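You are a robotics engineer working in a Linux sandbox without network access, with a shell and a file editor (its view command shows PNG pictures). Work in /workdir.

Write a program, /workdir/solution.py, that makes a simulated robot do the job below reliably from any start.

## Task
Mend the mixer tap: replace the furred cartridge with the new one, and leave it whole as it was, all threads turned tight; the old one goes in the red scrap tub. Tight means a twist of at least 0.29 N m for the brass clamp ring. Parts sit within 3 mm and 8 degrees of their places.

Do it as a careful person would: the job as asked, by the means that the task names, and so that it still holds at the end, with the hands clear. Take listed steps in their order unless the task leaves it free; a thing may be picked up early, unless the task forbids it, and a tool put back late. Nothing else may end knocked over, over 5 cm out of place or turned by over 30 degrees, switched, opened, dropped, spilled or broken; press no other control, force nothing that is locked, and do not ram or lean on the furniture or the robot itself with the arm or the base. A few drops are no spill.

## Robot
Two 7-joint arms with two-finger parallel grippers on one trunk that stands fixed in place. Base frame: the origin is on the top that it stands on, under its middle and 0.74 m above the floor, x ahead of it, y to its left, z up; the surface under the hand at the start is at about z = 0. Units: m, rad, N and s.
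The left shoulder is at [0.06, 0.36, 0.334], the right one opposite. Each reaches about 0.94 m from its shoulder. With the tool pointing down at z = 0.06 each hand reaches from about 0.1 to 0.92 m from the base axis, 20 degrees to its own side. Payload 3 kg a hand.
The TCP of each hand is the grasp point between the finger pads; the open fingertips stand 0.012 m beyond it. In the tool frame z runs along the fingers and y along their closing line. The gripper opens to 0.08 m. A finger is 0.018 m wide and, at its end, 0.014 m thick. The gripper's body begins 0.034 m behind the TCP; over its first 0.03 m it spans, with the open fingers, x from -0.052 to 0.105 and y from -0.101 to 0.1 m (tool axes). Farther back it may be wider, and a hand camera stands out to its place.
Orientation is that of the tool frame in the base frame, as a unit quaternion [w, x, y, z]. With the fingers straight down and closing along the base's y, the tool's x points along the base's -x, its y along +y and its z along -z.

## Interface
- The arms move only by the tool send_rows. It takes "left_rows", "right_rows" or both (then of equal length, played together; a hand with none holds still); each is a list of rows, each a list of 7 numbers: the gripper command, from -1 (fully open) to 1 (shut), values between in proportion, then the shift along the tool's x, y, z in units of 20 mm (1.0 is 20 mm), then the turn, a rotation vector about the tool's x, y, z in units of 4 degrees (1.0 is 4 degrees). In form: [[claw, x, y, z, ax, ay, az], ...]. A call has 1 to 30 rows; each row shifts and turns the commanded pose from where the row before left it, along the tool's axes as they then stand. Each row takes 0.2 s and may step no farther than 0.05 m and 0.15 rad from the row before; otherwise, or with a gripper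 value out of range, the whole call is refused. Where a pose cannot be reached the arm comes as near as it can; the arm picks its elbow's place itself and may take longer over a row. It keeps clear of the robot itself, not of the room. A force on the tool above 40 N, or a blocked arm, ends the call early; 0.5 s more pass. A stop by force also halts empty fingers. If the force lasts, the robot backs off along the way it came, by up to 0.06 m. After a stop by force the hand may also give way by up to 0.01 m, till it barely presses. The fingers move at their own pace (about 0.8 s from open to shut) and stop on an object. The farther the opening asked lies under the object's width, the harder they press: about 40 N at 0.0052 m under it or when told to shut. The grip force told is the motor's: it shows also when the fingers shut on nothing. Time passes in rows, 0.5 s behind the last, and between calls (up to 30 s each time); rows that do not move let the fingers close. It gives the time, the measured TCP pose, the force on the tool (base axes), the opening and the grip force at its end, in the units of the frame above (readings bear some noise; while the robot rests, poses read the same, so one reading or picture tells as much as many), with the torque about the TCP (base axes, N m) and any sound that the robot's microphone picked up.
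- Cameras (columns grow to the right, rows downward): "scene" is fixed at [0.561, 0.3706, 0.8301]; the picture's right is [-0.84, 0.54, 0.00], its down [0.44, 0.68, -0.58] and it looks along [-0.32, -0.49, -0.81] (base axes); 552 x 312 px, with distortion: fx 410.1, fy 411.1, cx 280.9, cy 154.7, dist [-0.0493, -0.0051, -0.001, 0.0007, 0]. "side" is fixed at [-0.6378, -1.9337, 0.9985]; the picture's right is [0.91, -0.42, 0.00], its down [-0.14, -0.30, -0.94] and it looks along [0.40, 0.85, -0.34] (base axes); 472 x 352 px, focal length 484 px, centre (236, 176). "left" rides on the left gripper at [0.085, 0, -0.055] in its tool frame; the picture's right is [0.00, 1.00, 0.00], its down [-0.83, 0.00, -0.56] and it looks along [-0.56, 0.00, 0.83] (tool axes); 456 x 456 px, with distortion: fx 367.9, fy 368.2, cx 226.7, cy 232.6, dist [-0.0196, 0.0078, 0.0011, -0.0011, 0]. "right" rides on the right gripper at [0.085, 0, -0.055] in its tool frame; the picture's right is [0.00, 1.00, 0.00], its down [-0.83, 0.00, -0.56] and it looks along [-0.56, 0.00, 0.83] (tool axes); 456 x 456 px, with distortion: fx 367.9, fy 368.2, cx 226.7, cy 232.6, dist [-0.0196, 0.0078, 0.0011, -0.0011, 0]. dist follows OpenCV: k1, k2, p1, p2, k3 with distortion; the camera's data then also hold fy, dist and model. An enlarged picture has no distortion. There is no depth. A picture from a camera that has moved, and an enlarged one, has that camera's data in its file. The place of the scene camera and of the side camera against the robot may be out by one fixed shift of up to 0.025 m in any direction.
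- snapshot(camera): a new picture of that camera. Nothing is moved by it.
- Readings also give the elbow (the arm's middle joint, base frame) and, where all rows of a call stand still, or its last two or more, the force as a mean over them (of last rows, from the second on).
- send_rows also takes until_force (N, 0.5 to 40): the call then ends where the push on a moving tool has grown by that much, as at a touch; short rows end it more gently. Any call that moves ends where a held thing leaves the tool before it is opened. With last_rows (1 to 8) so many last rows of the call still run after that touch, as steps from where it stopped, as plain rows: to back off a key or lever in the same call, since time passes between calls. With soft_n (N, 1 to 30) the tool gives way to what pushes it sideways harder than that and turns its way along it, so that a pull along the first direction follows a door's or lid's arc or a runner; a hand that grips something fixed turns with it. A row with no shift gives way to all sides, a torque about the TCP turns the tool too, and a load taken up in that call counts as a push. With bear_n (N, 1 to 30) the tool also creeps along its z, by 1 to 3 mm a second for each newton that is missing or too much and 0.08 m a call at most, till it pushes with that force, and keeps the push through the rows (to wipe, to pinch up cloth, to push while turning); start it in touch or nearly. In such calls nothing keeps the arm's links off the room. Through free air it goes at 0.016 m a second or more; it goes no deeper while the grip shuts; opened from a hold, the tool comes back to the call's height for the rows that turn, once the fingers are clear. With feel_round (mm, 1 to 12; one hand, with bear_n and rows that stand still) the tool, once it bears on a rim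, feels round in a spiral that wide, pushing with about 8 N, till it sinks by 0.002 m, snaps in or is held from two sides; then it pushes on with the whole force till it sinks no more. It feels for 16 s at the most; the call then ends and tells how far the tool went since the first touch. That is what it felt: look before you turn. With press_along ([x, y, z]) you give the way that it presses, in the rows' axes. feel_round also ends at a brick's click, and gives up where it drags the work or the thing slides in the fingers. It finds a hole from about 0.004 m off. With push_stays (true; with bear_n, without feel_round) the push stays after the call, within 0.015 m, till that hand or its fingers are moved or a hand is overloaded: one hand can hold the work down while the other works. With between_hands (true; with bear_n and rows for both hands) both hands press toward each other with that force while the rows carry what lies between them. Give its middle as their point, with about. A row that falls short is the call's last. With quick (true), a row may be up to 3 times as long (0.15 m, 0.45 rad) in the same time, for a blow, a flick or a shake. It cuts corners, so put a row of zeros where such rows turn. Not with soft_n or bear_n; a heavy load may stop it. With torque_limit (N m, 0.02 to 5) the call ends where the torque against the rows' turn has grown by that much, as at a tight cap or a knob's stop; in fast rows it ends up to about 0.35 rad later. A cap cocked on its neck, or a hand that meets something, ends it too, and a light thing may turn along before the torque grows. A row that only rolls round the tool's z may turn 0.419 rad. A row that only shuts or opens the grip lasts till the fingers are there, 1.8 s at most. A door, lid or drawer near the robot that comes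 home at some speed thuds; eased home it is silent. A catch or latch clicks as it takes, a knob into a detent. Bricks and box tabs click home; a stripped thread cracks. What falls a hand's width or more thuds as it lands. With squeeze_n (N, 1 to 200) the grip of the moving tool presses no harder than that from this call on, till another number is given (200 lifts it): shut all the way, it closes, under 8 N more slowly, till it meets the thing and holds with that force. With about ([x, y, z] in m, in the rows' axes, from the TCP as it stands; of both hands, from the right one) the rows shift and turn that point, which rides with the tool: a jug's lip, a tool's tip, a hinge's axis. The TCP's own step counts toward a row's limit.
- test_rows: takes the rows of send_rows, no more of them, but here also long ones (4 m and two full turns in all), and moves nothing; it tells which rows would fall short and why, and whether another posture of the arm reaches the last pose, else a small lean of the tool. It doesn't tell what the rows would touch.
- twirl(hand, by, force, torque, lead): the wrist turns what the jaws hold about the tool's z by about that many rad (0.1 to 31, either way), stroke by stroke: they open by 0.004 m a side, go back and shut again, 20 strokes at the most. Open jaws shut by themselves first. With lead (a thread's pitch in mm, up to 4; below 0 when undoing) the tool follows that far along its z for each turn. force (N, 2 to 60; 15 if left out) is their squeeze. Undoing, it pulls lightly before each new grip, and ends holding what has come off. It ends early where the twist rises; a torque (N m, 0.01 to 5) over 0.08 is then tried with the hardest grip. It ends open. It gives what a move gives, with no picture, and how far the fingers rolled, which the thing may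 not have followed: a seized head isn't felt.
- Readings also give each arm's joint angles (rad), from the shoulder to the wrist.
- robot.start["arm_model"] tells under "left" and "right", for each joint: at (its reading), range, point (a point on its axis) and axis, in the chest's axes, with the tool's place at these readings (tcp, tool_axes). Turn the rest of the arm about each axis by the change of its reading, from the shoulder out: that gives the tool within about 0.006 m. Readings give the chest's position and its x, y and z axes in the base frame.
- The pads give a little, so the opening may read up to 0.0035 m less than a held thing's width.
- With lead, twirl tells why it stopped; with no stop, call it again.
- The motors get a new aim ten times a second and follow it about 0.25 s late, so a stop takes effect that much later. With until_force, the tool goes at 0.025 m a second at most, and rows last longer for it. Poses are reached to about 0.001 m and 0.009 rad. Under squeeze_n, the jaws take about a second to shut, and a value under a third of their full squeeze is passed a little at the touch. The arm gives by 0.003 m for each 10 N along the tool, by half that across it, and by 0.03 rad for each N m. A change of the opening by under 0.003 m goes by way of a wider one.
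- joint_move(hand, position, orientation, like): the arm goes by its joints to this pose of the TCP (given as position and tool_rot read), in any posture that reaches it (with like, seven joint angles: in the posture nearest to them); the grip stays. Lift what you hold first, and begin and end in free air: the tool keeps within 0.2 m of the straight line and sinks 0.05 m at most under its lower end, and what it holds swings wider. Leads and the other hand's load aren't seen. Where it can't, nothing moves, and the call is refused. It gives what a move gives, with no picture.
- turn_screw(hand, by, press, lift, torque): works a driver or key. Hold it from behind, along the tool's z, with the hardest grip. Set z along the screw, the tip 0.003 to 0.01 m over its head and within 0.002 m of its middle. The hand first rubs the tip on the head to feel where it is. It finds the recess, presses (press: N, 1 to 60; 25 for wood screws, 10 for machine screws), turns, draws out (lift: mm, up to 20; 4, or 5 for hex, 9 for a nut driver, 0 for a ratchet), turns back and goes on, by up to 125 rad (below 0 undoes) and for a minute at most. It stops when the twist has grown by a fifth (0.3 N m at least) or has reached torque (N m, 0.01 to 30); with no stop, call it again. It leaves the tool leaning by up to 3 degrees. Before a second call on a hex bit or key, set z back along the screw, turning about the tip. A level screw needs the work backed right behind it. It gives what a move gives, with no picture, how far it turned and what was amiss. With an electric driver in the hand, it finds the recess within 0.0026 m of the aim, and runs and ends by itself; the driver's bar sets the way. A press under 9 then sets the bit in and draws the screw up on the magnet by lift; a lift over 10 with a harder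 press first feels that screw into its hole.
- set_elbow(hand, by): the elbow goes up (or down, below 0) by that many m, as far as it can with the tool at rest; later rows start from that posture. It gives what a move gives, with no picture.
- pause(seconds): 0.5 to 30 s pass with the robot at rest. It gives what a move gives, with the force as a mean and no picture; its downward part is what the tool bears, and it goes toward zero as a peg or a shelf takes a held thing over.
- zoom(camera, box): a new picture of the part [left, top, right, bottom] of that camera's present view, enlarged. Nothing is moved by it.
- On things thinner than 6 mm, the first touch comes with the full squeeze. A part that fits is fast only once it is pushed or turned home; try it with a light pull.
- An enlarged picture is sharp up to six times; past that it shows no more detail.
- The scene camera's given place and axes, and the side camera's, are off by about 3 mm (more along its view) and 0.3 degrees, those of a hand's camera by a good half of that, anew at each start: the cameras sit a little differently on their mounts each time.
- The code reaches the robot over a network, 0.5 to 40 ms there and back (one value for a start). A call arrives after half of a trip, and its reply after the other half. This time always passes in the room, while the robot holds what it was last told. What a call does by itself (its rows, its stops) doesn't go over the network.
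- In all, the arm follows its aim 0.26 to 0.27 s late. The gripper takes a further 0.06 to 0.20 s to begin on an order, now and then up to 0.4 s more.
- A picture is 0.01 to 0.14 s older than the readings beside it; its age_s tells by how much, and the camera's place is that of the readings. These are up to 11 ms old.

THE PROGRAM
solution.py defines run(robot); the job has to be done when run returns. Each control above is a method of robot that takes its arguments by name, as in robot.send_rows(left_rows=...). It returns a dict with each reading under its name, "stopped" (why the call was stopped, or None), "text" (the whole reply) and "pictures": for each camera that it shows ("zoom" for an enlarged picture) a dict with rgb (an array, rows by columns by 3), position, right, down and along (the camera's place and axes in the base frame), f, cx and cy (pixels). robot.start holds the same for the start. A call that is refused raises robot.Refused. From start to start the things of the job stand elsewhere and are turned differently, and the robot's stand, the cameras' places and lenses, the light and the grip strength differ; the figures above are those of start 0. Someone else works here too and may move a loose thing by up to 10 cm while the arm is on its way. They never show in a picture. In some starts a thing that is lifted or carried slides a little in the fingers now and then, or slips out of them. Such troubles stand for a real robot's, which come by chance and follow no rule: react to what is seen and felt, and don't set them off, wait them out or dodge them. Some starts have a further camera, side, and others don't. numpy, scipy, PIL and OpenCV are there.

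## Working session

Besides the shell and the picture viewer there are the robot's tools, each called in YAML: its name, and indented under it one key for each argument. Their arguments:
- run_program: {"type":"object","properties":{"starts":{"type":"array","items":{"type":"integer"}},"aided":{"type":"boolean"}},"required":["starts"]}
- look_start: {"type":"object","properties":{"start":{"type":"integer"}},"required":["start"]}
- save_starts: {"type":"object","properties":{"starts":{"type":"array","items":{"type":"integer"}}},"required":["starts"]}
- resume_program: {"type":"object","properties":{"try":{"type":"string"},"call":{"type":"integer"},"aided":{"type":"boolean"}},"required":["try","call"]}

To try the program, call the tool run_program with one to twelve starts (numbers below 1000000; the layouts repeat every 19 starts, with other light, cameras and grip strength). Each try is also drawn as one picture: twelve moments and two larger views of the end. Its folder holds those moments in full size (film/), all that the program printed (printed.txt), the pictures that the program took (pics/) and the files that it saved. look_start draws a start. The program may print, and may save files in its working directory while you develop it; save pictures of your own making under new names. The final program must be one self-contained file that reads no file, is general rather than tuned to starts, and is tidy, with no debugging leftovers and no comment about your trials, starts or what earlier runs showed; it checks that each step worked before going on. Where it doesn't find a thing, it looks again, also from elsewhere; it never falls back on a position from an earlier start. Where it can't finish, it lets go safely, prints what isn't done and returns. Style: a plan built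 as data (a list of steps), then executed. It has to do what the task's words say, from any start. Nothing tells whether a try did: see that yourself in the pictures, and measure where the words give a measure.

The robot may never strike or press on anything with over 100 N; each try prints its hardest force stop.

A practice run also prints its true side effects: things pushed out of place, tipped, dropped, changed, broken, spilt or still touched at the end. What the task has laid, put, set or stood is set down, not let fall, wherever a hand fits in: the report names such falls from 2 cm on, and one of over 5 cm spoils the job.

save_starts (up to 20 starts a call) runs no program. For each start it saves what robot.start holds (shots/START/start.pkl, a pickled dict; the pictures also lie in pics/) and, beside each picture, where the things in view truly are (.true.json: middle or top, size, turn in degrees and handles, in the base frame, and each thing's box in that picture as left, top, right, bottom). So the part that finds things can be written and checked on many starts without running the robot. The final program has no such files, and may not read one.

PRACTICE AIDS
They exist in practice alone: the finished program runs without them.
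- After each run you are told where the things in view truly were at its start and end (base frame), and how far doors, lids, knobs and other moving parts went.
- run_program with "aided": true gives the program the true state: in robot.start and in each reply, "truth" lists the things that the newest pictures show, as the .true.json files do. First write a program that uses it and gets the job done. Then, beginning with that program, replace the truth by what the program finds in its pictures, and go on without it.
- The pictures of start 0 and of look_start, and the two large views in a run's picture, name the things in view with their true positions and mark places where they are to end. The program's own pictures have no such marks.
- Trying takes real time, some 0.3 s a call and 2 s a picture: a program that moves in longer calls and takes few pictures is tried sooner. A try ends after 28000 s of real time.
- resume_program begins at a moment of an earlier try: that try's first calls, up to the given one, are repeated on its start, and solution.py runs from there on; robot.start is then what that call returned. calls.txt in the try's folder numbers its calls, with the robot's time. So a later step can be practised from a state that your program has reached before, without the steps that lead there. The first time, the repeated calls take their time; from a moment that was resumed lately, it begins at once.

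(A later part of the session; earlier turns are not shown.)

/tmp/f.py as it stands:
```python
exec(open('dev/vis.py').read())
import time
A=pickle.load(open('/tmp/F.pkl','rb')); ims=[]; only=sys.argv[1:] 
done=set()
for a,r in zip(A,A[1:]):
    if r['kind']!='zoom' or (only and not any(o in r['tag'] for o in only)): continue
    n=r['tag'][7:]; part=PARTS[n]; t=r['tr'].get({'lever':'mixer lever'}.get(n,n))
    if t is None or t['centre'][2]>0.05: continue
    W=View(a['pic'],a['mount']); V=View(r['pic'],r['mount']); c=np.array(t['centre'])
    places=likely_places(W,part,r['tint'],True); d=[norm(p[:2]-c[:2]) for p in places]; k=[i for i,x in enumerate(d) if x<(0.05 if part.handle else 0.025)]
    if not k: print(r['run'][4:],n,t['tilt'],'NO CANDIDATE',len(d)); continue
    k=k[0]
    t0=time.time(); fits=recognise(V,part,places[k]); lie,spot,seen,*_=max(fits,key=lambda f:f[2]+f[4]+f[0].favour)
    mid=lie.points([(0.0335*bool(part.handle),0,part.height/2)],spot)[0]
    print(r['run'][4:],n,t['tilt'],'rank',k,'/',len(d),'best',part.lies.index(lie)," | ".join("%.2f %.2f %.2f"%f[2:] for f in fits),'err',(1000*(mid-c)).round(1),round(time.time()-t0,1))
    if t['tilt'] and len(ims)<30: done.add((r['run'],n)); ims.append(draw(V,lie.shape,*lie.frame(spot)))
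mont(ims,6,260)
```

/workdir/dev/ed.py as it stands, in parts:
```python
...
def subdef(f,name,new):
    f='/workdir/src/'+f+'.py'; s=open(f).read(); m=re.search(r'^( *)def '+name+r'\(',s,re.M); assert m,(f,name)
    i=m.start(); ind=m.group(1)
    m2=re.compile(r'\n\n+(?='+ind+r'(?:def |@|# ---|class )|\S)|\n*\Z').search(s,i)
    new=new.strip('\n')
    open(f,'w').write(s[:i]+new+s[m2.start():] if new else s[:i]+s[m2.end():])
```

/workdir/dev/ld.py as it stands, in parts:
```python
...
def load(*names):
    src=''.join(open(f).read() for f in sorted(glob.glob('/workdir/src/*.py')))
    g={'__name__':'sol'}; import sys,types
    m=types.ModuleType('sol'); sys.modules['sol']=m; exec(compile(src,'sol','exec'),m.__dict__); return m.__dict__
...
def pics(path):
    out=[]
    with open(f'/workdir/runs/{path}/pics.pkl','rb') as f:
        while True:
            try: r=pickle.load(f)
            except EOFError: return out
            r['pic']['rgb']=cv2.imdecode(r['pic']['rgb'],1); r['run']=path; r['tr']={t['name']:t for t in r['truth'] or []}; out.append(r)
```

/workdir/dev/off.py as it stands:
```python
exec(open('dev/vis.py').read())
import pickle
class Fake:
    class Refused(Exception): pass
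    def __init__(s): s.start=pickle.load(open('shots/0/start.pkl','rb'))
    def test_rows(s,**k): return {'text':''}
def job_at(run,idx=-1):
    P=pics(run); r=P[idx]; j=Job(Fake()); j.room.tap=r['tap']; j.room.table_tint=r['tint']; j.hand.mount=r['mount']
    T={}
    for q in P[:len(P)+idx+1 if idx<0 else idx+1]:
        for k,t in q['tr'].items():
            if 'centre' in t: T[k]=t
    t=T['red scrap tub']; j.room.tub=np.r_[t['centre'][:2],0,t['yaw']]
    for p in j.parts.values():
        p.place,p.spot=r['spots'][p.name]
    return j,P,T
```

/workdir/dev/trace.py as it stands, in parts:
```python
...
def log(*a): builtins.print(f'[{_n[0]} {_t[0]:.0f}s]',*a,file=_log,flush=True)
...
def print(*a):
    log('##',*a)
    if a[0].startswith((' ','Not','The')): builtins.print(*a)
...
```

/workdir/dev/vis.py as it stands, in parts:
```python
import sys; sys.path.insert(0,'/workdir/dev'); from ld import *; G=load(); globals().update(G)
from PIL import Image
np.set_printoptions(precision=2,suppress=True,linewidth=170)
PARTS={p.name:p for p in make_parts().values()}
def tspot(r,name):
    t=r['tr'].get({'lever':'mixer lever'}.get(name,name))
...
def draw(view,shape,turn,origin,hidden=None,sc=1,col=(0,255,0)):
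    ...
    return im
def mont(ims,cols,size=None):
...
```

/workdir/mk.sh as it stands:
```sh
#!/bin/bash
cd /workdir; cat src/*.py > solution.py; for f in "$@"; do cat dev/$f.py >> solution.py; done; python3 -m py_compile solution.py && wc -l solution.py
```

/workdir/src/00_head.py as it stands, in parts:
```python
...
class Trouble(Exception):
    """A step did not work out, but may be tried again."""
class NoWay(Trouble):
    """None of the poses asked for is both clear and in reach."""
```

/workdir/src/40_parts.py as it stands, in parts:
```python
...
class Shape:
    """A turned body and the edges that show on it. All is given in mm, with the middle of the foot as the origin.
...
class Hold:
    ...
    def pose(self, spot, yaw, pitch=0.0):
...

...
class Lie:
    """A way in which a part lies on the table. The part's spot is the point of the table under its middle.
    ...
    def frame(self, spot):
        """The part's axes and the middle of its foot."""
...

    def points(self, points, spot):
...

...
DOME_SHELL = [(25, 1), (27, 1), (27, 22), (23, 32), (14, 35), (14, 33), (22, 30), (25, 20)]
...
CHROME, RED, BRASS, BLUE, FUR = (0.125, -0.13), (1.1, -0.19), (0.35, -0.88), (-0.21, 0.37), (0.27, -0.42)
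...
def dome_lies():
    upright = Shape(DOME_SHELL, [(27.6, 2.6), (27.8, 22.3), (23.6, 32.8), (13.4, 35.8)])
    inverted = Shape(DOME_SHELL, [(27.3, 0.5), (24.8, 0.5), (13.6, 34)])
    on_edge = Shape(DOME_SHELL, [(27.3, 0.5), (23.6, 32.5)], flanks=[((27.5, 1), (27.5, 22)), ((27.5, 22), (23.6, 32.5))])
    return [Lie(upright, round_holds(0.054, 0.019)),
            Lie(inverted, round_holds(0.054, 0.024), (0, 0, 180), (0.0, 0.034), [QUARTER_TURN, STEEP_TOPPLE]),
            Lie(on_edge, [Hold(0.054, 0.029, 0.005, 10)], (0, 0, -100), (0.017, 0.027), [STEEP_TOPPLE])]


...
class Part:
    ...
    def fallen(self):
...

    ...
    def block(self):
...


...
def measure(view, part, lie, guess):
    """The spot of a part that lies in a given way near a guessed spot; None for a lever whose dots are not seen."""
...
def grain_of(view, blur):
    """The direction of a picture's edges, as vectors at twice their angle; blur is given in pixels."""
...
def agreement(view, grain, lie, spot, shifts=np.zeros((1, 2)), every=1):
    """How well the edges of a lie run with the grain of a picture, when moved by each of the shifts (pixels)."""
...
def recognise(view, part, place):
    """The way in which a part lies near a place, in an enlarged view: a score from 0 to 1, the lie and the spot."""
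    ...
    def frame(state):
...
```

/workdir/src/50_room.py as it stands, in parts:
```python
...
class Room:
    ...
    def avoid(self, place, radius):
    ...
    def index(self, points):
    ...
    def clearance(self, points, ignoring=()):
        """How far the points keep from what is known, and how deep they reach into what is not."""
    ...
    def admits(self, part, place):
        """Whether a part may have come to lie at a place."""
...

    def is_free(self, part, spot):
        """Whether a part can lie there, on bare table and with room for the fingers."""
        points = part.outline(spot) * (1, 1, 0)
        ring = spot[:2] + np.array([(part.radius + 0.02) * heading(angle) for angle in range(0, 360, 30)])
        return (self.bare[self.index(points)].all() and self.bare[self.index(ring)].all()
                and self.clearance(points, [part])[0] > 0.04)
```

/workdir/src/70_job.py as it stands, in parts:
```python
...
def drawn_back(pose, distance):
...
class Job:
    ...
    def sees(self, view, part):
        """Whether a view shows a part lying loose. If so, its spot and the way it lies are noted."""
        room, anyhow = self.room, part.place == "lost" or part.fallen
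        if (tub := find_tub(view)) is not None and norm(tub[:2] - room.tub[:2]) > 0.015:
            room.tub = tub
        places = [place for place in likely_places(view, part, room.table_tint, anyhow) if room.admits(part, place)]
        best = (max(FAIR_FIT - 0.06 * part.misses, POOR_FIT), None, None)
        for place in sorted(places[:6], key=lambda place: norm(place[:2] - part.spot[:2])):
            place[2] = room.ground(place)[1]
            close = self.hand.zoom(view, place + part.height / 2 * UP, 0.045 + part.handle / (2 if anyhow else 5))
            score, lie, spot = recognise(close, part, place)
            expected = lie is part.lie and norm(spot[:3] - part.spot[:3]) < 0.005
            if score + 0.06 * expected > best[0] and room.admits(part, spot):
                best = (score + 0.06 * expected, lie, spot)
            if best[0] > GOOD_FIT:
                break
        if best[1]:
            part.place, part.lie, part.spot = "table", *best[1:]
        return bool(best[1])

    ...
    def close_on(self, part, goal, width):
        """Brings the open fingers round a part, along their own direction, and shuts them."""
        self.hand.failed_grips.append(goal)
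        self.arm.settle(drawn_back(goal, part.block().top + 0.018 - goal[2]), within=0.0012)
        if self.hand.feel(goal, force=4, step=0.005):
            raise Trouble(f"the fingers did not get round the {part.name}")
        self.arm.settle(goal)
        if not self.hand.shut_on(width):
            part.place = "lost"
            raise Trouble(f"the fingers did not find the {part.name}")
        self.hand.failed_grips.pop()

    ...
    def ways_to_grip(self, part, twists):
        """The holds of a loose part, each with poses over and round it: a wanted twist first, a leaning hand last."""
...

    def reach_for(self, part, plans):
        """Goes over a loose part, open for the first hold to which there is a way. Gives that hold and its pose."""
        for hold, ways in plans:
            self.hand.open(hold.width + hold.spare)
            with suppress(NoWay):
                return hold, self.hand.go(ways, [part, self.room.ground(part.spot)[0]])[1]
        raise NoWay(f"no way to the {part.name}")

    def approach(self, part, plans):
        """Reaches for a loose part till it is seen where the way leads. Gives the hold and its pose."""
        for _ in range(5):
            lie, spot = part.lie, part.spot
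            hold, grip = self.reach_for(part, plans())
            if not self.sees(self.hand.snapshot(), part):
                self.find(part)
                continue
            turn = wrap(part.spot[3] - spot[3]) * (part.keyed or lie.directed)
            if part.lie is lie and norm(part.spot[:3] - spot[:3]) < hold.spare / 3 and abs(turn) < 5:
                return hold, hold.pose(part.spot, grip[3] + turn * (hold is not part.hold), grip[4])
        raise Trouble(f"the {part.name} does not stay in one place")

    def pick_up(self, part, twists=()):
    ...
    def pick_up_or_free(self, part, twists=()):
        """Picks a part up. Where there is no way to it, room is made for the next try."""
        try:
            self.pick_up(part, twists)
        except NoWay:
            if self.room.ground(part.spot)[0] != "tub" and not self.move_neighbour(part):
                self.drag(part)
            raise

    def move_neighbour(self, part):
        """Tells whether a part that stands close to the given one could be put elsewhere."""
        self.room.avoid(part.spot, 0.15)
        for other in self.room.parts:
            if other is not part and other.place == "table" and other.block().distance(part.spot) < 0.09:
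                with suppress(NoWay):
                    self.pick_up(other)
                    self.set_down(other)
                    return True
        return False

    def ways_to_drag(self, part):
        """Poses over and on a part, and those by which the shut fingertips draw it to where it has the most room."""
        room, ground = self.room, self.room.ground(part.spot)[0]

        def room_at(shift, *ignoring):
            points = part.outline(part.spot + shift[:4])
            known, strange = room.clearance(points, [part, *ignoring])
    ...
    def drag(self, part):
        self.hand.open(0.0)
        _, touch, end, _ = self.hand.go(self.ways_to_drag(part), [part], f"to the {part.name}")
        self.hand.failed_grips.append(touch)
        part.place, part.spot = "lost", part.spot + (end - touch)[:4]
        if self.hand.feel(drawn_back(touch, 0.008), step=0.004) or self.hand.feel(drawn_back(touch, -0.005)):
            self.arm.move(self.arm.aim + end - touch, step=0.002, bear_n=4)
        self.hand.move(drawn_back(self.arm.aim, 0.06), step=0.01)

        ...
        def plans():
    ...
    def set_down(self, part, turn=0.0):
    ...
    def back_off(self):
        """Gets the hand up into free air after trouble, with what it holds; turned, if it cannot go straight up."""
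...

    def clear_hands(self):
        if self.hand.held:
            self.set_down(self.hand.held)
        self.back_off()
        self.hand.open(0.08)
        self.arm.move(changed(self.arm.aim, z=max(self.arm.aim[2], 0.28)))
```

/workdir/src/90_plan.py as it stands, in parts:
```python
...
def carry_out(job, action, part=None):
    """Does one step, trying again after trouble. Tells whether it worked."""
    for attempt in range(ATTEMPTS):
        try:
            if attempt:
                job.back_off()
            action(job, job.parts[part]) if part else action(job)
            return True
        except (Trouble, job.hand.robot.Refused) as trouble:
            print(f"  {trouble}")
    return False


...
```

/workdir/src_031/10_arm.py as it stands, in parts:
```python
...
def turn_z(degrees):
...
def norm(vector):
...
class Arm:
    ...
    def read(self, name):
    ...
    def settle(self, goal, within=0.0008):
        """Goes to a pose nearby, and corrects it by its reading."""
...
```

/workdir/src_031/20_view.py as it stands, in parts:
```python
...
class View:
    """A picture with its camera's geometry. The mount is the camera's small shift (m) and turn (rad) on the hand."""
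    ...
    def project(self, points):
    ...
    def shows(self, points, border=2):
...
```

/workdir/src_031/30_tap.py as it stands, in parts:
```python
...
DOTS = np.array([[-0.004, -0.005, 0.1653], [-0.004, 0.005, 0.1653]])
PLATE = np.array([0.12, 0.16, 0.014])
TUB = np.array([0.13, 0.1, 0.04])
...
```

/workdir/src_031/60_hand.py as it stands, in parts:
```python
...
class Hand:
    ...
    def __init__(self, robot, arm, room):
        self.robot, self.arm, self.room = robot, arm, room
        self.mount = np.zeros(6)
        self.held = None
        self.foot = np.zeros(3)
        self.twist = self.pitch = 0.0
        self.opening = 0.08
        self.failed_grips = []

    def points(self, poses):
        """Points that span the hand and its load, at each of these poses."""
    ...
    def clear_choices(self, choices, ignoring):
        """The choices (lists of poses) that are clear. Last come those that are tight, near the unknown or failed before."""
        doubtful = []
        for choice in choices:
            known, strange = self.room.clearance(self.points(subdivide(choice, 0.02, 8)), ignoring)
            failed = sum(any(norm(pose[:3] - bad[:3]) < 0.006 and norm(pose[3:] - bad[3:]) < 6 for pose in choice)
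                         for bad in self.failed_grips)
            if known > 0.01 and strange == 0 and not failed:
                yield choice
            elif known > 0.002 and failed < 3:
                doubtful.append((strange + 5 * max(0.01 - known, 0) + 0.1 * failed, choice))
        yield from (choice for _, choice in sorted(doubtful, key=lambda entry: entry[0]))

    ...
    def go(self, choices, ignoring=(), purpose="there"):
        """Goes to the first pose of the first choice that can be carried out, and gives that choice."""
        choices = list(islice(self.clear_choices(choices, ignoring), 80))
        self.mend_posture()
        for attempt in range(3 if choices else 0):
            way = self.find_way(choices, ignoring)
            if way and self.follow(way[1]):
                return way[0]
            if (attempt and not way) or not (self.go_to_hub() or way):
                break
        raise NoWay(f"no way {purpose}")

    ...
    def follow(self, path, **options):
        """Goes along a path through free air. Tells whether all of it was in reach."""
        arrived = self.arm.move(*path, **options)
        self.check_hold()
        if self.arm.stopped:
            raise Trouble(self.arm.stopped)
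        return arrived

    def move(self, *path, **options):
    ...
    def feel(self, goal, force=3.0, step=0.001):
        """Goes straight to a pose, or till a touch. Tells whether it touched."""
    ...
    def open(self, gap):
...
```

View /tmp/m.png

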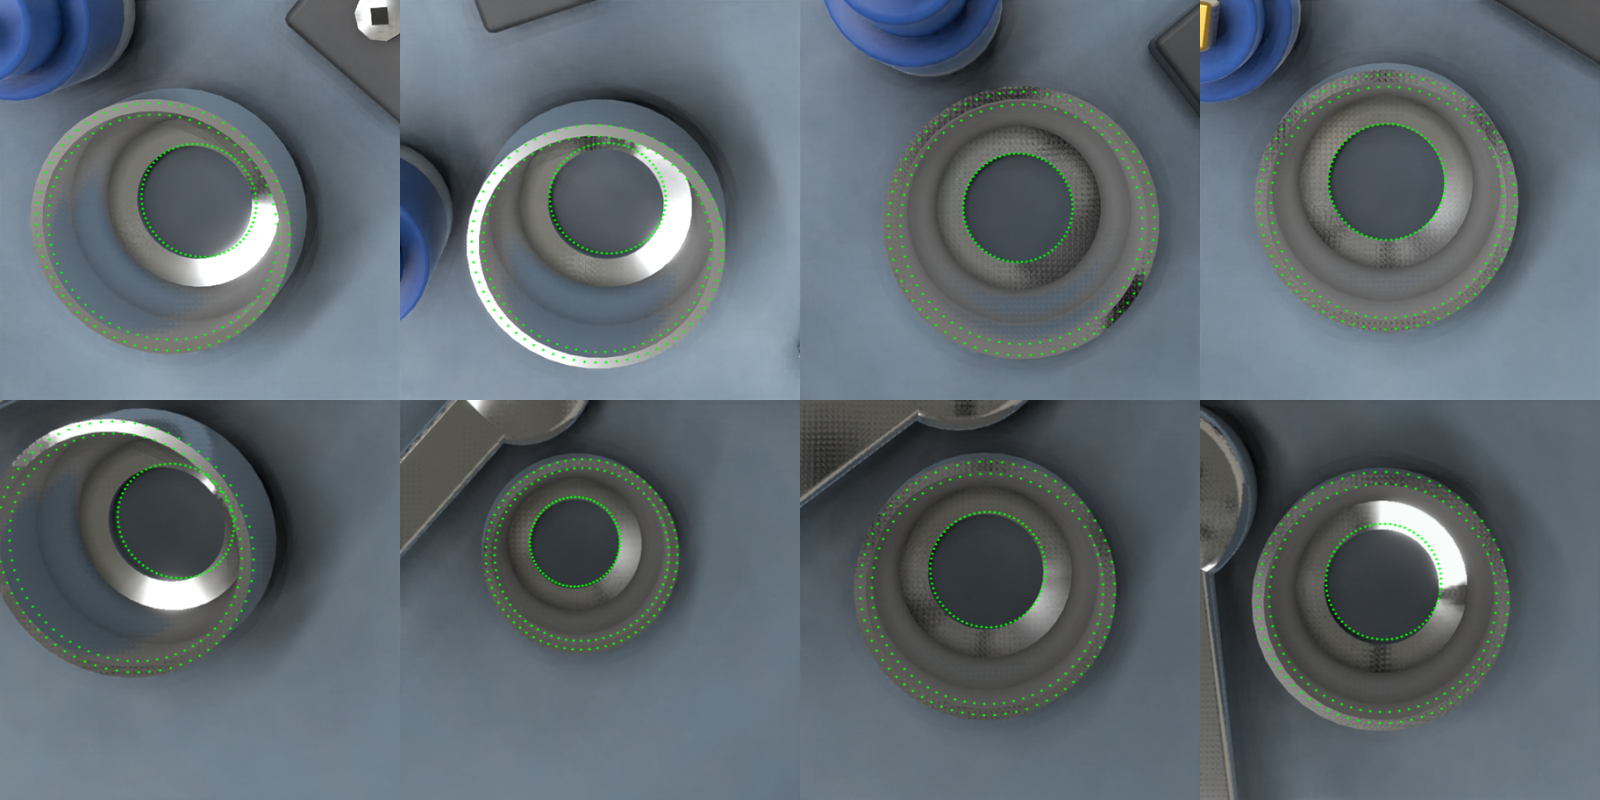

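```bash
cd /workdir; cat > /tmp/a.py <<'E'
exec(open('dev/off.py').read())
import glob,os
from collections import defaultdict
out=defaultdict(list)
for d in sorted(glob.glob('runs/0[23]*')):
    run=os.path.basename(d)
    if not os.path.exists(d+'/pics.pkl'): continue
    try: P=pics(run)
    except Exception as e: continue
    last={}
    for r in P:
        if r['kind']!='zoom': continue
        for name,t in r['tr'].items():
            if name not in ('chrome dome','mixer lever','brass clamp ring','red stop ring','new cartridge','furred cartridge') or 'tilt' not in t: continue
            if t['tilt']<40 or t['centre'][2]>0.045 or r.get('held'): continue
            v=View(r['pic'],r['mount'])
            if not v.shows(np.array(t['centre']),110): continue
            key=(name,tuple(np.round(v.eye,2)),tuple(t['centre']))
            if key in last: continue
            last[key]=1
            out[name,int(round(t['tilt']/45))*45].append((run,r['n'],r['pic'],r['mount'],t))
for k in sorted(out): print(k,len(out[k]),len({(e[0],tuple(e[4]['centre'])) for e in out[k]}),sorted({e[4]['tilt'] for e in out[k]}))
pickle.dump(dict(out),open('/tmp/fallen.pkl','wb'))
E
timeout 550 python3 /tmp/a.py
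```

```text
('brass clamp ring', 45) 5 1 [58]
('brass clamp ring', 180) 16 7 [180]
('chrome dome', 90) 1 1 [104]
('chrome dome', 180) 13 2 [180]
('furred cartridge', 90) 36 19 [84, 90]
('mixer lever', 90) 11 4 [90]
('mixer lever', 180) 27 13 [176]
('new cartridge', 90) 18 9 [90]
('red stop ring', 90) 3 1 [90]
('red stop ring', 180) 16 6 [180]
```

```bash
cd /workdir; cat > /tmp/a.py <<'E'
exec(open('dev/off.py').read())
F=pickle.load(open('/tmp/fallen.pkl','rb')); dome=PARTS['chrome dome']; lie=dome.lies[1]
data=[]
for run,n,pic,mount,t in F['chrome dome',180]:
    v=View(pic,mount); spot=measure(v,dome,lie,np.r_[t['centre'][:2],0,0]); sc=v.focal[0]/norm(v.eye-spot[:3])
    data.append((v,grain_of(v,0.0004*sc),spot))
R=np.arange(12,30,0.5)
print('   z',' '.join(f'{r:4.1f}' for r in R))
for z in (-1,0.5,3,10,18,22,26,30,32,34):
    row=[]
    for r in R:
        L=Lie(Shape([(0,0),(0,0.1),(0.1,0)],[(r,z)]),lie.holds,lie.angles,lie.middle)
        row.append(np.mean([agreement(v,g,L,s)[0] for v,g,s in data]))
    print(f'{z:4}',' '.join(f'{100*x:4.0f}' for x in row))
run,n,pic,mount,t=F['chrome dome',90][0]; print(run,n,t)
v=View(pic,mount); part=dome; part.spot=np.r_[t['centre'][:2],0,0]
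sc,l,spot=recognise(v,part,np.r_[t['centre'][:2],0]); print(sc,dome.lies.index(l),spot)
mont([draw(v,l.shape,*l.frame(spot),sc=1.5),cv2.resize(np.uint8(v.rgb),None,fx=1.5,fy=1.5)],2)
E
timeout 550 python3 /tmp/a.py
```

```text
   z 12.0 12.5 13.0 13.5 14.0 14.5 15.0 15.5 16.0 16.5 17.0 17.5 18.0 18.5 19.0 19.5 20.0 20.5 21.0 21.5 22.0 22.5 23.0 23.5 24.0 24.5 25.0 25.5 26.0 26.5 27.0 27.5 28.0 28.5 29.0 29.5
  -1    8   10   13   15   18   20   22   23   23   23   21   17   16   15   17   19   21   22   23   25   26   26   25   23   23   25   28   27   21   17   20   27   34   34   30   25
 0.5    8   10   13   15   17   20   22   24   24   24   21   19   17   16   18   19   21   22   23   25   27   27   25   22   21   24   31   34   23   11   11   24   42   43   31   22
   3    9   11   13   15   17   20   22   24   26   25   22   20   20   19   19   20   21   22   23   24   26   28   26   23   21   20   28   42   32    9    2   14   44   56   36   21
  10   15   15   16   18   19   20   22   23   23   22   24   26   26   27   28   26   25   25   25   26   25   24   24   26   27   28   29   26   21   20   19   19   24   32   36   32
  18   23   22   22   22   22   23   21   19   18   20   24   29   35   38   38   34   30   29   28   27   25   23   21   19   20   25   33   35   26   19   17   20   26   32   31   28
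  22   30   29   26   24   22   20   16   13   17   22   26   30   34   38   41   42   40   38   35   29   22   17   16   17   19   20   21   30   36   28   21   22   30   37   32   26
  26   35   39   36   29   24   16   10   10   12   16   21   28   33   38   43   47   49   48   44   34   23   15   12   13   16   17   17   20   28   35   37   38   39   32   26   25
  30   40   50   54   47   30   12    2    1    4   10   17   24   30   34   39   46   54   58   54   43   29   17   11   11   13   14   14   17   24   34   41   44   42   34   28   25
  32   36   50   63   63   37    8   -2   -1    2    7   16   23   28   32   36   43   53   61   58   47   33   20   13   11   12   13   14   18   24   32   38   43   43   36   29   27
  34   34   45   63   74   47    9   -3   -3   -1    5   14   21   27   30   33   39   49   60   60   51   38   25   17   13   13   13   15   18   24   30   36   41   42   36   31   27
025_start0 321 {'name': 'chrome dome', 'centre': [0.16, 0.425, 0.027], 'size': [0.054, 0.054, 0.034], 'yaw': -49.0, 'tilt': 104, 'foot_top_z': [-0.013, 0.067]}
0.36090861909716654 2 [ 0.16  0.43  0.   64.92]
```

View /tmp/m.png

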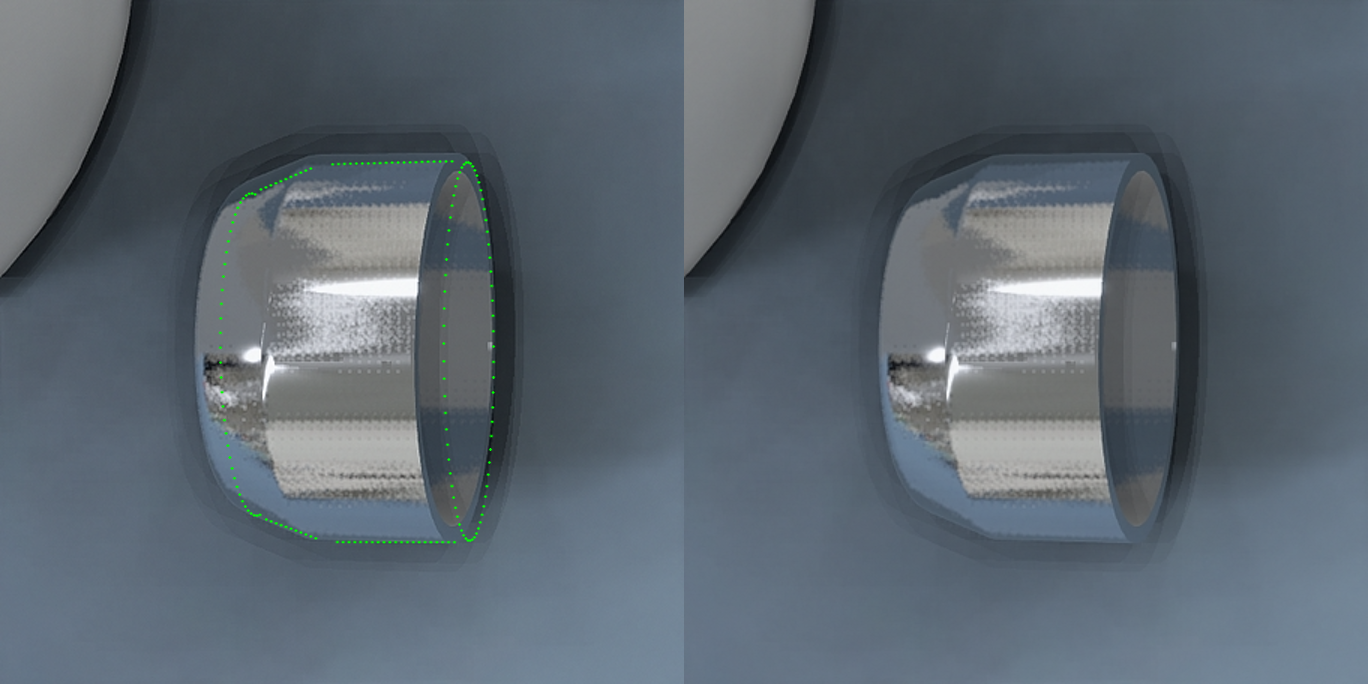

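```bash
cd /workdir; cat > /tmp/e.py <<'E'
import sys; sys.path.insert(0,'dev'); from ed import *
sub('40_parts','''[(27.3, 0.5), (24.8, 0.5), (13.6, 34)])''','''[(28.4, 3), (25.5, 3), (20.7, 33), (13.5, 34)])''')
sub('40_parts','''    on_edge = Shape(DOME_SHELL, [(27.3, 0.5), (23.6, 32.5)], flanks=[((27.5, 1), (27.5, 22)), ((27.5, 22), (23.6, 32.5))])''',
'''    on_edge = Shape(DOME_SHELL, [(28.1, 1), (25.5, 1), (23.8, 33)], flanks=[((28.1, 1), (28.1, 22)), ((28.1, 22), (23.8, 33))])''')
sub('40_parts','(0, 0, -100), (0.017, 0.027)','(0, 0, -104), (0.017, 0.027)')
sub('30_tap','PLATE = np.array([0.12, 0.16, 0.014])','PLATE = np.array([0.12, 0.16, 0.012])')
E
python3 /tmp/e.py; ./mk.sh trace
cat > /tmp/a.py <<'E'
exec(open('dev/off.py').read())
F=pickle.load(open('/tmp/fallen.pkl','rb')); ims=[]
for (name,tilt),L in sorted(F.items()):
    part=PARTS[name.replace('mixer ','')]; res=[]
    for run,n,pic,mount,t in L[::1+len(L)//14]:
        v=View(pic,mount); part.spot=np.r_[t['centre'][:2],0,0]
        if abs(v.project(np.array(t['centre']))-v.size/2).max()>120: continue
        sc,l,spot=recognise(v,part,np.r_[t['centre'][:2],0]+(0.003,0.003,0)); res.append(f'{sc:.2f}/{part.lies.index(l)}')
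        if 'dome' in name and tilt==90: ims.append(draw(v,l.shape,*l.frame(spot),sc=1.5))
    print(name,tilt,*res,flush=True)
mont(ims,1)
E
timeout 550 python3 /tmp/a.py
```

```text
1994 solution.py
brass clamp ring 45 0.35/0 0.33/1 0.33/1 0.41/0 0.28/0
brass clamp ring 180 0.92/1 0.82/1 0.96/1 0.96/1 0.94/1 0.97/1 0.92/1 0.87/1
chrome dome 90 0.61/2
chrome dome 180 0.61/1 0.69/1 0.44/1 0.53/1 0.59/1 0.66/1 0.58/1 0.64/1 0.53/1 0.62/1 0.58/1 0.56/1 0.62/1
furred cartridge 90 0.54/1 0.50/1 0.57/1 0.60/1 0.66/1 0.59/1 0.27/1 0.39/1 0.59/1 0.35/1 0.46/1 0.45/1
mixer lever 90 0.53/2 0.52/2 0.49/2 0.52/2 0.51/2 0.52/2 0.57/2 0.50/2 0.56/2 0.55/2 0.55/2
mixer lever 180 0.75/1 0.75/1 0.67/1 0.78/1 0.82/1 0.85/1 0.77/1 0.89/1 0.75/1 0.86/1 0.76/1 0.78/1 0.68/1 0.82/1
new cartridge 90 0.58/1 0.52/1 0.63/1 0.67/1 0.63/1 0.51/1 0.56/1 0.64/1 0.59/1
red stop ring 90 0.68/1 0.68/1 0.73/1
red stop ring 180 0.90/0 0.90/0 0.90/0 0.91/0 0.90/0 0.90/0 0.76/0 0.73/0
```

View /tmp/m.png

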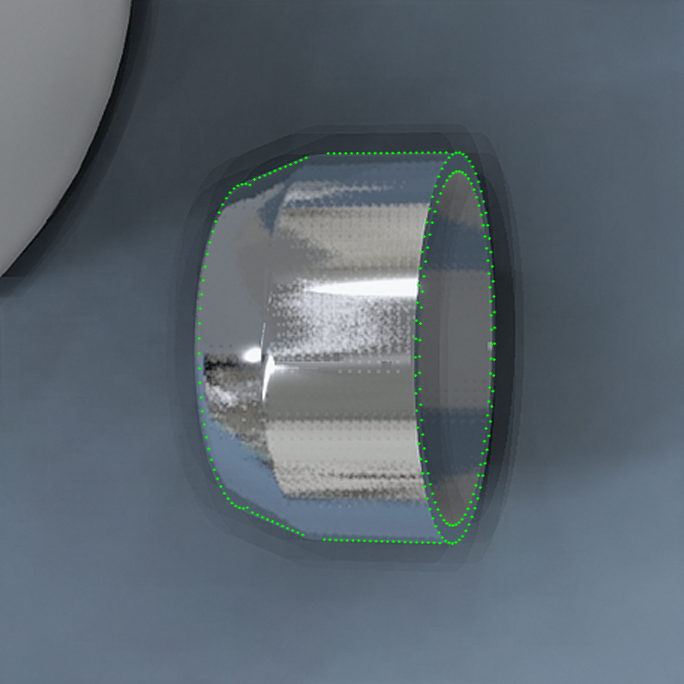

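```bash
cd /workdir; cat > /tmp/a.py <<'E'
exec(open('dev/off.py').read())
F=pickle.load(open('/tmp/fallen.pkl','rb')); ims=[]
for key,idx in ((('furred cartridge',90),(0,18,21,27,30,33)),(('new cartridge',90),(2,10)),(('mixer lever',90),(0,2,6,9))):
    part=PARTS[key[0].replace('mixer ','')]
    for i in idx:
        run,n,pic,mount,t=F[key][i]
        v=View(pic,mount); part.spot=np.r_[t['centre'][:2],0,0]
        sc,l,spot=recognise(v,part,np.r_[t['centre'][:2],0]+(0.003,0.003,0)); print(run,n,round(sc,2),t['tilt'],v.eye[2].round(2))
        ims.append(draw(v,l.shape,*l.frame(spot)))
mont(ims,4,420)
E
timeout 550 python3 /tmp/a.py
```

```text
025_start0 439 0.54 90 0.36
029_start33 245 0.27 90 0.58
029_start35 702 0.39 90 0.13
031_start37 259 0.35 90 0.16
031_start37 448 0.46 90 0.16
031_start37 538 0.45 90 0.16
025_start1 421 0.52 90 0.25
027_start12 388 0.51 90 0.16
025_start1 334 0.53 90 0.36
025_start1 344 0.49 90 0.25
025_start9 228 0.57 90 0.36
027_start3 75 0.55 90 0.36
```

View /tmp/m.png

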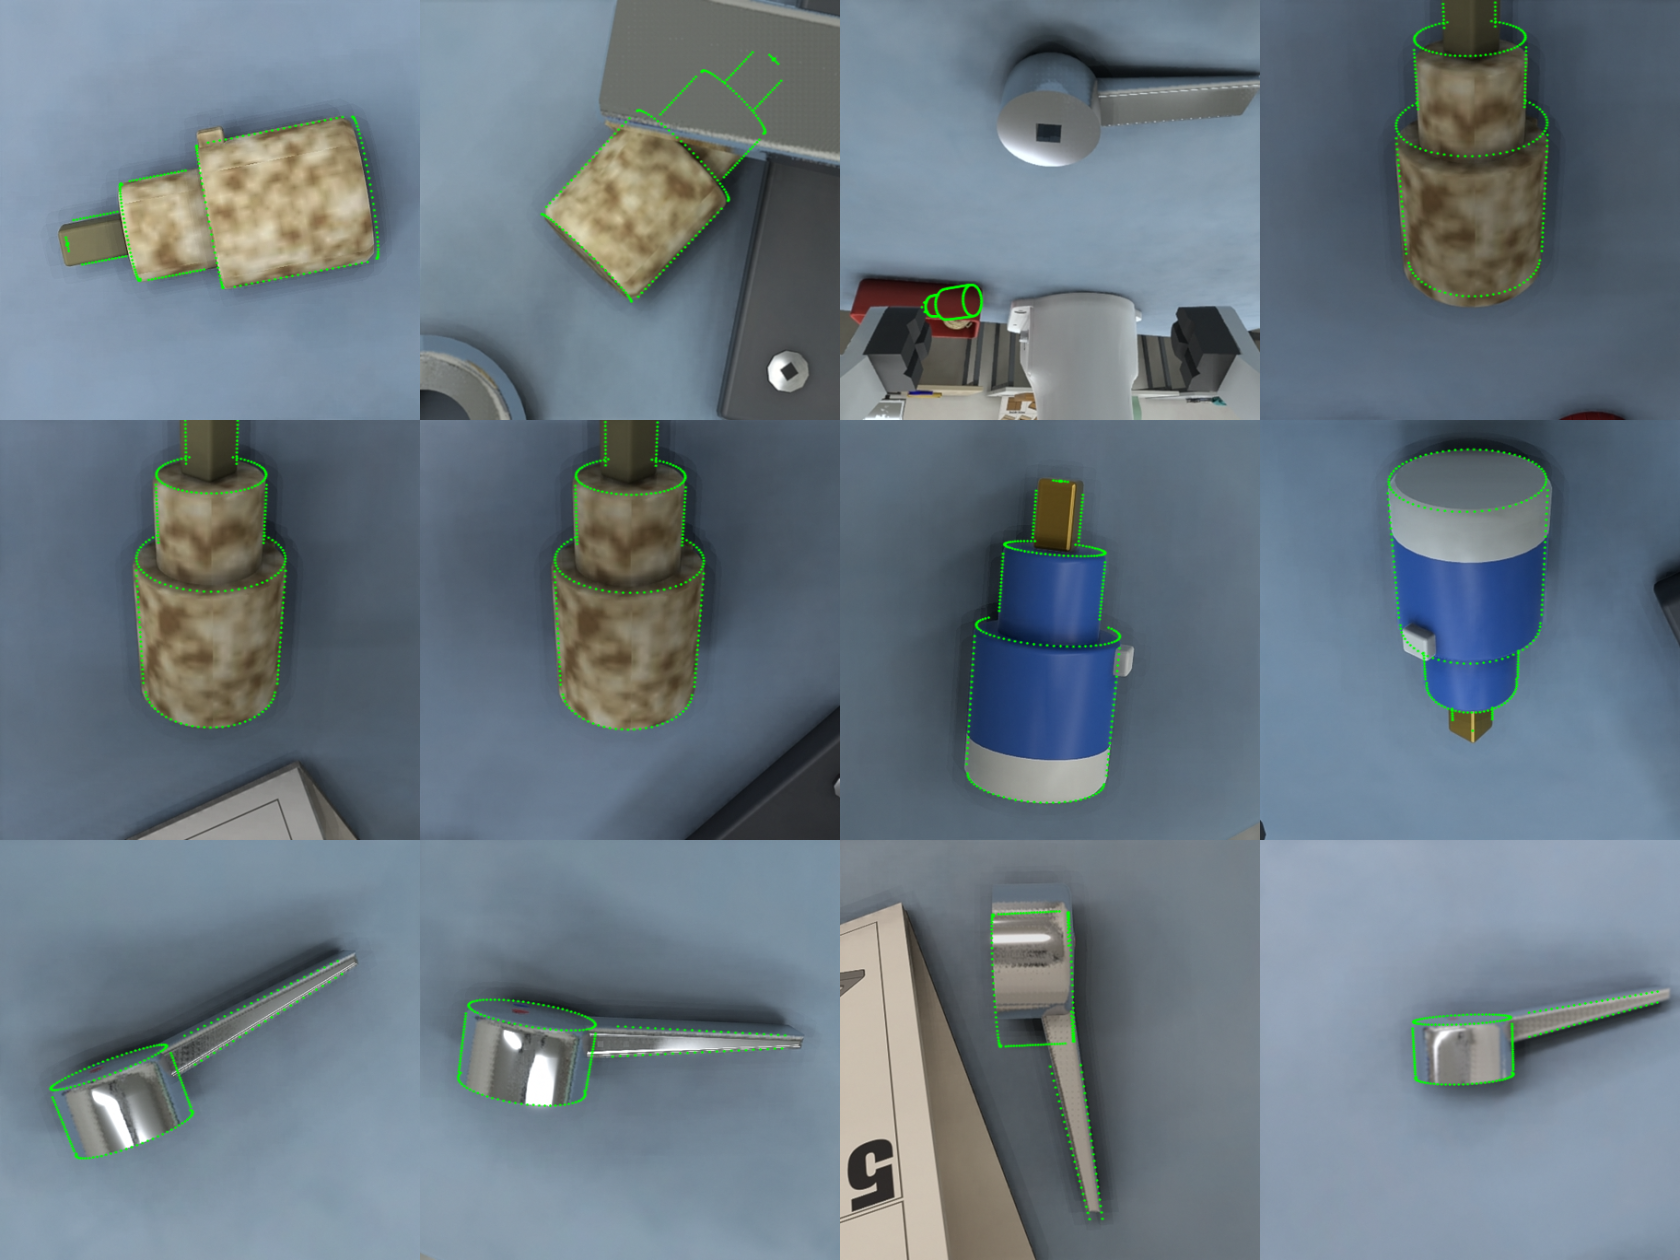

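```bash
cd /workdir; cat > /tmp/e.py <<'E'
import sys; sys.path.insert(0,'dev'); from ed import *
sub('60_hand','''        self.failed_grips = []
''','''        self.failed_grips = []
        self.daring = 1.0       # how deep it may reach into the room that is kept round unknown things
''')
sub('60_hand','''            elif known > 0.002 and failed < 3:''','''            elif known > 0.002 and failed < 3 and strange <= self.daring:''')
sub('60_hand','''            if way and self.follow(way[1]):
                return way[0]
            if (attempt''','''            if way and self.follow(way[1][:-1]) and self.descend(way[1][-1]):
                return way[0]
            if (attempt''')
sub('60_hand','''        if self.arm.stopped:
            raise Trouble(self.arm.stopped)
        return arrived
''','''        if self.arm.stopped and not arrived:
            raise Trouble(self.arm.stopped)
        return arrived

    def intrusion(self, poses):
        """How deep the hand reaches into the room that is kept round unknown things."""
        return self.room.clearance(self.points(poses))[1]

    def descend(self, goal):
        """Goes straight to a pose; by feel, if something unknown may be there. Tells whether it was in reach."""
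        if self.intrusion([goal]) == 0:
            return self.follow([goal], step=0.025)
        if self.feel(goal, force=4, step=0.005):
            self.daring = max(self.intrusion([self.arm.aim]) - 0.01, 0.0)
            raise Trouble("the hand met something on its way down")
        return True
''')
sub('70_job','''        self.arm.settle(drawn_back(goal, part.block().top + 0.018 - goal[2]), within=0.0012)
''','''        above = drawn_back(goal, part.block().top + 0.018 - goal[2])
        self.hand.descend(above)
        self.arm.settle(above, within=0.0012)
''')
subdef('70_job','reach_for','''    def reach_for(self, part, plans):
        """Goes over a loose part, open for the first hold to which there is a way. Gives that hold and its pose.

        Ways that lead close to something unknown are tried last.
        """
        for risky in (False, True):
            for hold, ways in plans():
                self.hand.open(hold.width + hold.spare)
                ways = (way for way in ways if (self.hand.intrusion(way) > 0.02) == risky)
                with suppress(NoWay):
                    return hold, self.hand.go(ways, [part, self.room.ground(part.spot)[0]])[1]
        raise NoWay(f"no way to the {part.name}")
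''')
sub('70_job','self.reach_for(part, plans())','self.reach_for(part, plans)')
subdef('70_job','move_neighbour','''    def move_neighbour(self, part):
        """Tells whether another part that stands in the way to the given one could be put elsewhere."""
        ground = self.room.ground(part.spot)[0]
        ways = [way for _, ways in self.ways_to_grip(part, ()) for way in ways]

        def clear_ways(*ignoring):
            return len(list(self.hand.clear_choices(ways, [part, ground, *ignoring])))

        self.room.avoid(part.spot, 0.15)
        for other in self.room.parts:
            if other.place == "table" and self.room.ground(other.spot)[0] != "tub" and clear_ways(other) > clear_ways():
                with suppress(NoWay):
                    self.pick_up(other)
                    self.set_down(other)
                    return True
        return False
''')
sub('70_job','drawn_back(touch, -0.005)','drawn_back(touch, -0.008)')
sub('70_job','''            expected = lie is part.lie and norm(spot[:3] - part.spot[:3]) < 0.005
            if score + 0.06 * expected > best[0] and room.admits(part, spot):
                best = (score + 0.06 * expected, lie, spot)
''','''            if lie and (score := score + room.credit(part, lie, spot)) > best[0] and room.admits(part, spot):
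                best = (score, lie, spot)
''')
sub('50_room','''    def is_free(self''','''    def credit(self, part, lie, spot):
        """What a fit counts more where the part is expected, and less where the tap's own chrome may deceive."""
        expected = lie is part.lie and norm(spot[:3] - part.spot[:3]) < 0.005
        x, y = (spot - self.tap)[:2] @ turn_z(self.tap[3])[:2, :2]
        at_tap = self.ground(spot)[0] == "plate" or (0 < x < 0.13 and abs(y) < 0.03)
        return 0.06 * expected - 0.12 * (at_tap and part.colour == CHROME)

    def is_free(self''')
sub('70_job','''    def clear_hands(self):
        if self.hand.held:
            self.set_down(self.hand.held)
''','''    def put_aside(self, but=None):
        """Sets down what the hand holds, unless it is the given part."""
        if self.hand.held not in (None, but):
            self.set_down(self.hand.held)

    def clear_hands(self):
        self.put_aside()
''')
sub('90_plan','''                job.back_off()
''','''                job.back_off()
                job.put_aside(but=job.parts.get(part))
''')
E
python3 /tmp/e.py
cat > dev/sm.py <<'E'
import sys,glob,re
for d in sorted(glob.glob(f'/workdir/runs/{sys.argv[1]}_*'),key=lambda s:int(s.split('start')[1])):
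    L=open(d+'/log.txt').read().splitlines(); print('==',d.split('/')[-1]); last=None; t=[]
    for l in L:
        if '## ' in l and not re.search(r'##  |## Not|## The',l): t.append(re.match(r'\[\d+ (\d+)',l).group(1))
        s=None
        if re.search(r'##  |## Not|Traceback|Error|REFUSED',l): s=l[:150]
        elif 'STOP' in l and 'as much as was asked' not in l and 'torque' not in l and 'left the tool' not in l: s=l[:l.index('F [')][:80]+l[l.index('STOP'):][:100]
        elif 'MOVED' in l and '-v' in sys.argv: s=l[:120]
        if s and s.split(']',1)[1]!=last: print('  ',re.sub(' +',' ',s)); last=s.split(']',1)[1]
    print('   times',*t,L[-1].split(']')[0][1:],'| tests failed',sum('test:' in l for l in L))
E
./mk.sh trace inj
```

```text
2047 solution.py
```

run_program:
  starts: [31,37,4]
  aided: true

```text
start 31: the program ran to its end; ended at 909 s after 766 calls; force stops 0; side effects: none; picture: runs/033_start31/film.png
truly, at the start (base frame, m): new cartridge middle [0.22, -0.116, 0.036], turned -130.0 degrees; chrome dome middle [0.34, 0.0, 0.12], turned -90.0 degrees; mixer lever middle [0.306, 0.0, 0.155], turned -90.0 degrees; red scrap tub top [0.055, -0.16, 0.004], turned 96.0 degrees; leaflet middle [0.589, 0.084, 0.133], turned -104.0 degrees
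truly, at the end (base frame, m): new cartridge middle [0.339, 0.001, 0.117], turned -90.0 degrees; chrome dome middle [0.34, 0.0, 0.12], turned -89.0 degrees; mixer lever middle [0.307, -0.001, 0.155], turned -89.0 degrees; furred cartridge middle [0.055, -0.161, 0.04], turned -128.0 degrees; red scrap tub top [0.055, -0.16, 0.004], turned 96.0 degrees; leaflet middle [0.589, 0.084, 0.133], turned -104.0 degrees; red scrap tub middle [0.055, -0.16, 0.02], turned -84.0 degrees
  SLIP MADE new cartridge
  the new cartridge has left the fingers
  the new cartridge has to be taken anew
  SLIP MADE brass clamp ring
  the brass clamp ring has left the fingers
  no way to the brass clamp ring
  the brass clamp ring has to be taken anew
  tightened to 0.44 N m
The tap is mended.

start 37: the program ran to its end; ended at 683 s after 556 calls; force stops 1, the hardest at 40 N; side effects: none; picture: runs/033_start37/film.png
truly, at the start (base frame, m): new cartridge middle [0.33, -0.284, 0.036], turned -158.0 degrees; chrome dome middle [0.34, 0.0, 0.12], turned -90.0 degrees; mixer lever middle [0.306, 0.0, 0.155], turned -90.0 degrees; red scrap tub top [0.055, -0.16, 0.004], turned 96.0 degrees; leaflet middle [0.567, 0.051, 0.133], turned -74.0 degrees
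truly, at the end (base frame, m): new cartridge middle [0.338, 0.0, 0.117], turned -90.0 degrees; chrome dome middle [0.34, 0.0, 0.12], turned -89.0 degrees; mixer lever middle [0.307, 0.0, 0.155], turned -89.0 degrees; furred cartridge middle [0.056, -0.162, 0.04], turned -129.0 degrees; red scrap tub top [0.055, -0.16, 0.004], turned 96.0 degrees; leaflet middle [0.567, 0.051, 0.133], turned -74.0 degrees; red scrap tub middle [0.055, -0.16, 0.02], turned -84.0 degrees
  SLIP MADE new cartridge
  the new cartridge has left the fingers
  tightened to 0.39 N m
  the fingers did not get round the lever
The tap is mended.

start 4: the program ran to its end; ended at 910 s after 821 calls; force stops 1, the hardest at 40 N; side effects: none; picture: runs/033_start4/film.png
truly, at the start (base frame, m): new cartridge middle [0.123, -0.122, 0.036], turned 133.0 degrees; chrome dome middle [0.01, -0.2, 0.12], turned 90.0 degrees; mixer lever middle [0.044, -0.2, 0.155], turned 90.0 degrees; red scrap tub top [0.295, -0.04, 0.004], turned -84.0 degrees; red scrap tub middle [0.295, -0.04, 0.02], turned 96.0 degrees
truly, at the end (base frame, m): new cartridge middle [0.011, -0.201, 0.117], turned 90.0 degrees; chrome dome middle [0.01, -0.2, 0.12], turned 86.0 degrees; mixer lever middle [0.043, -0.2, 0.155], turned 90.0 degrees; furred cartridge middle [0.31, -0.034, 0.04], turned 96.0 degrees; red scrap tub top [0.308, -0.032, 0.004], turned -76.0 degrees; leaflet middle [-0.238, -0.164, 0.133], turned 90.0 degrees; red scrap tub middle [0.308, -0.032, 0.02], turned 104.0 degrees
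  stopped in row 22 (left hand): the force on the tool passed its limit at 40 N (the readings are from after the stop); the commanded pose is now the measured one
  SLIP MADE lever
  the lever has left the fingers
  SLIP MADE red stop ring
  the red stop ring has left the fingers
  the new cartridge has to be taken anew
  tightened to 0.39 N m
  the red stop ring has left the fingers
  the lever has to be taken anew
The tap is mended.
```

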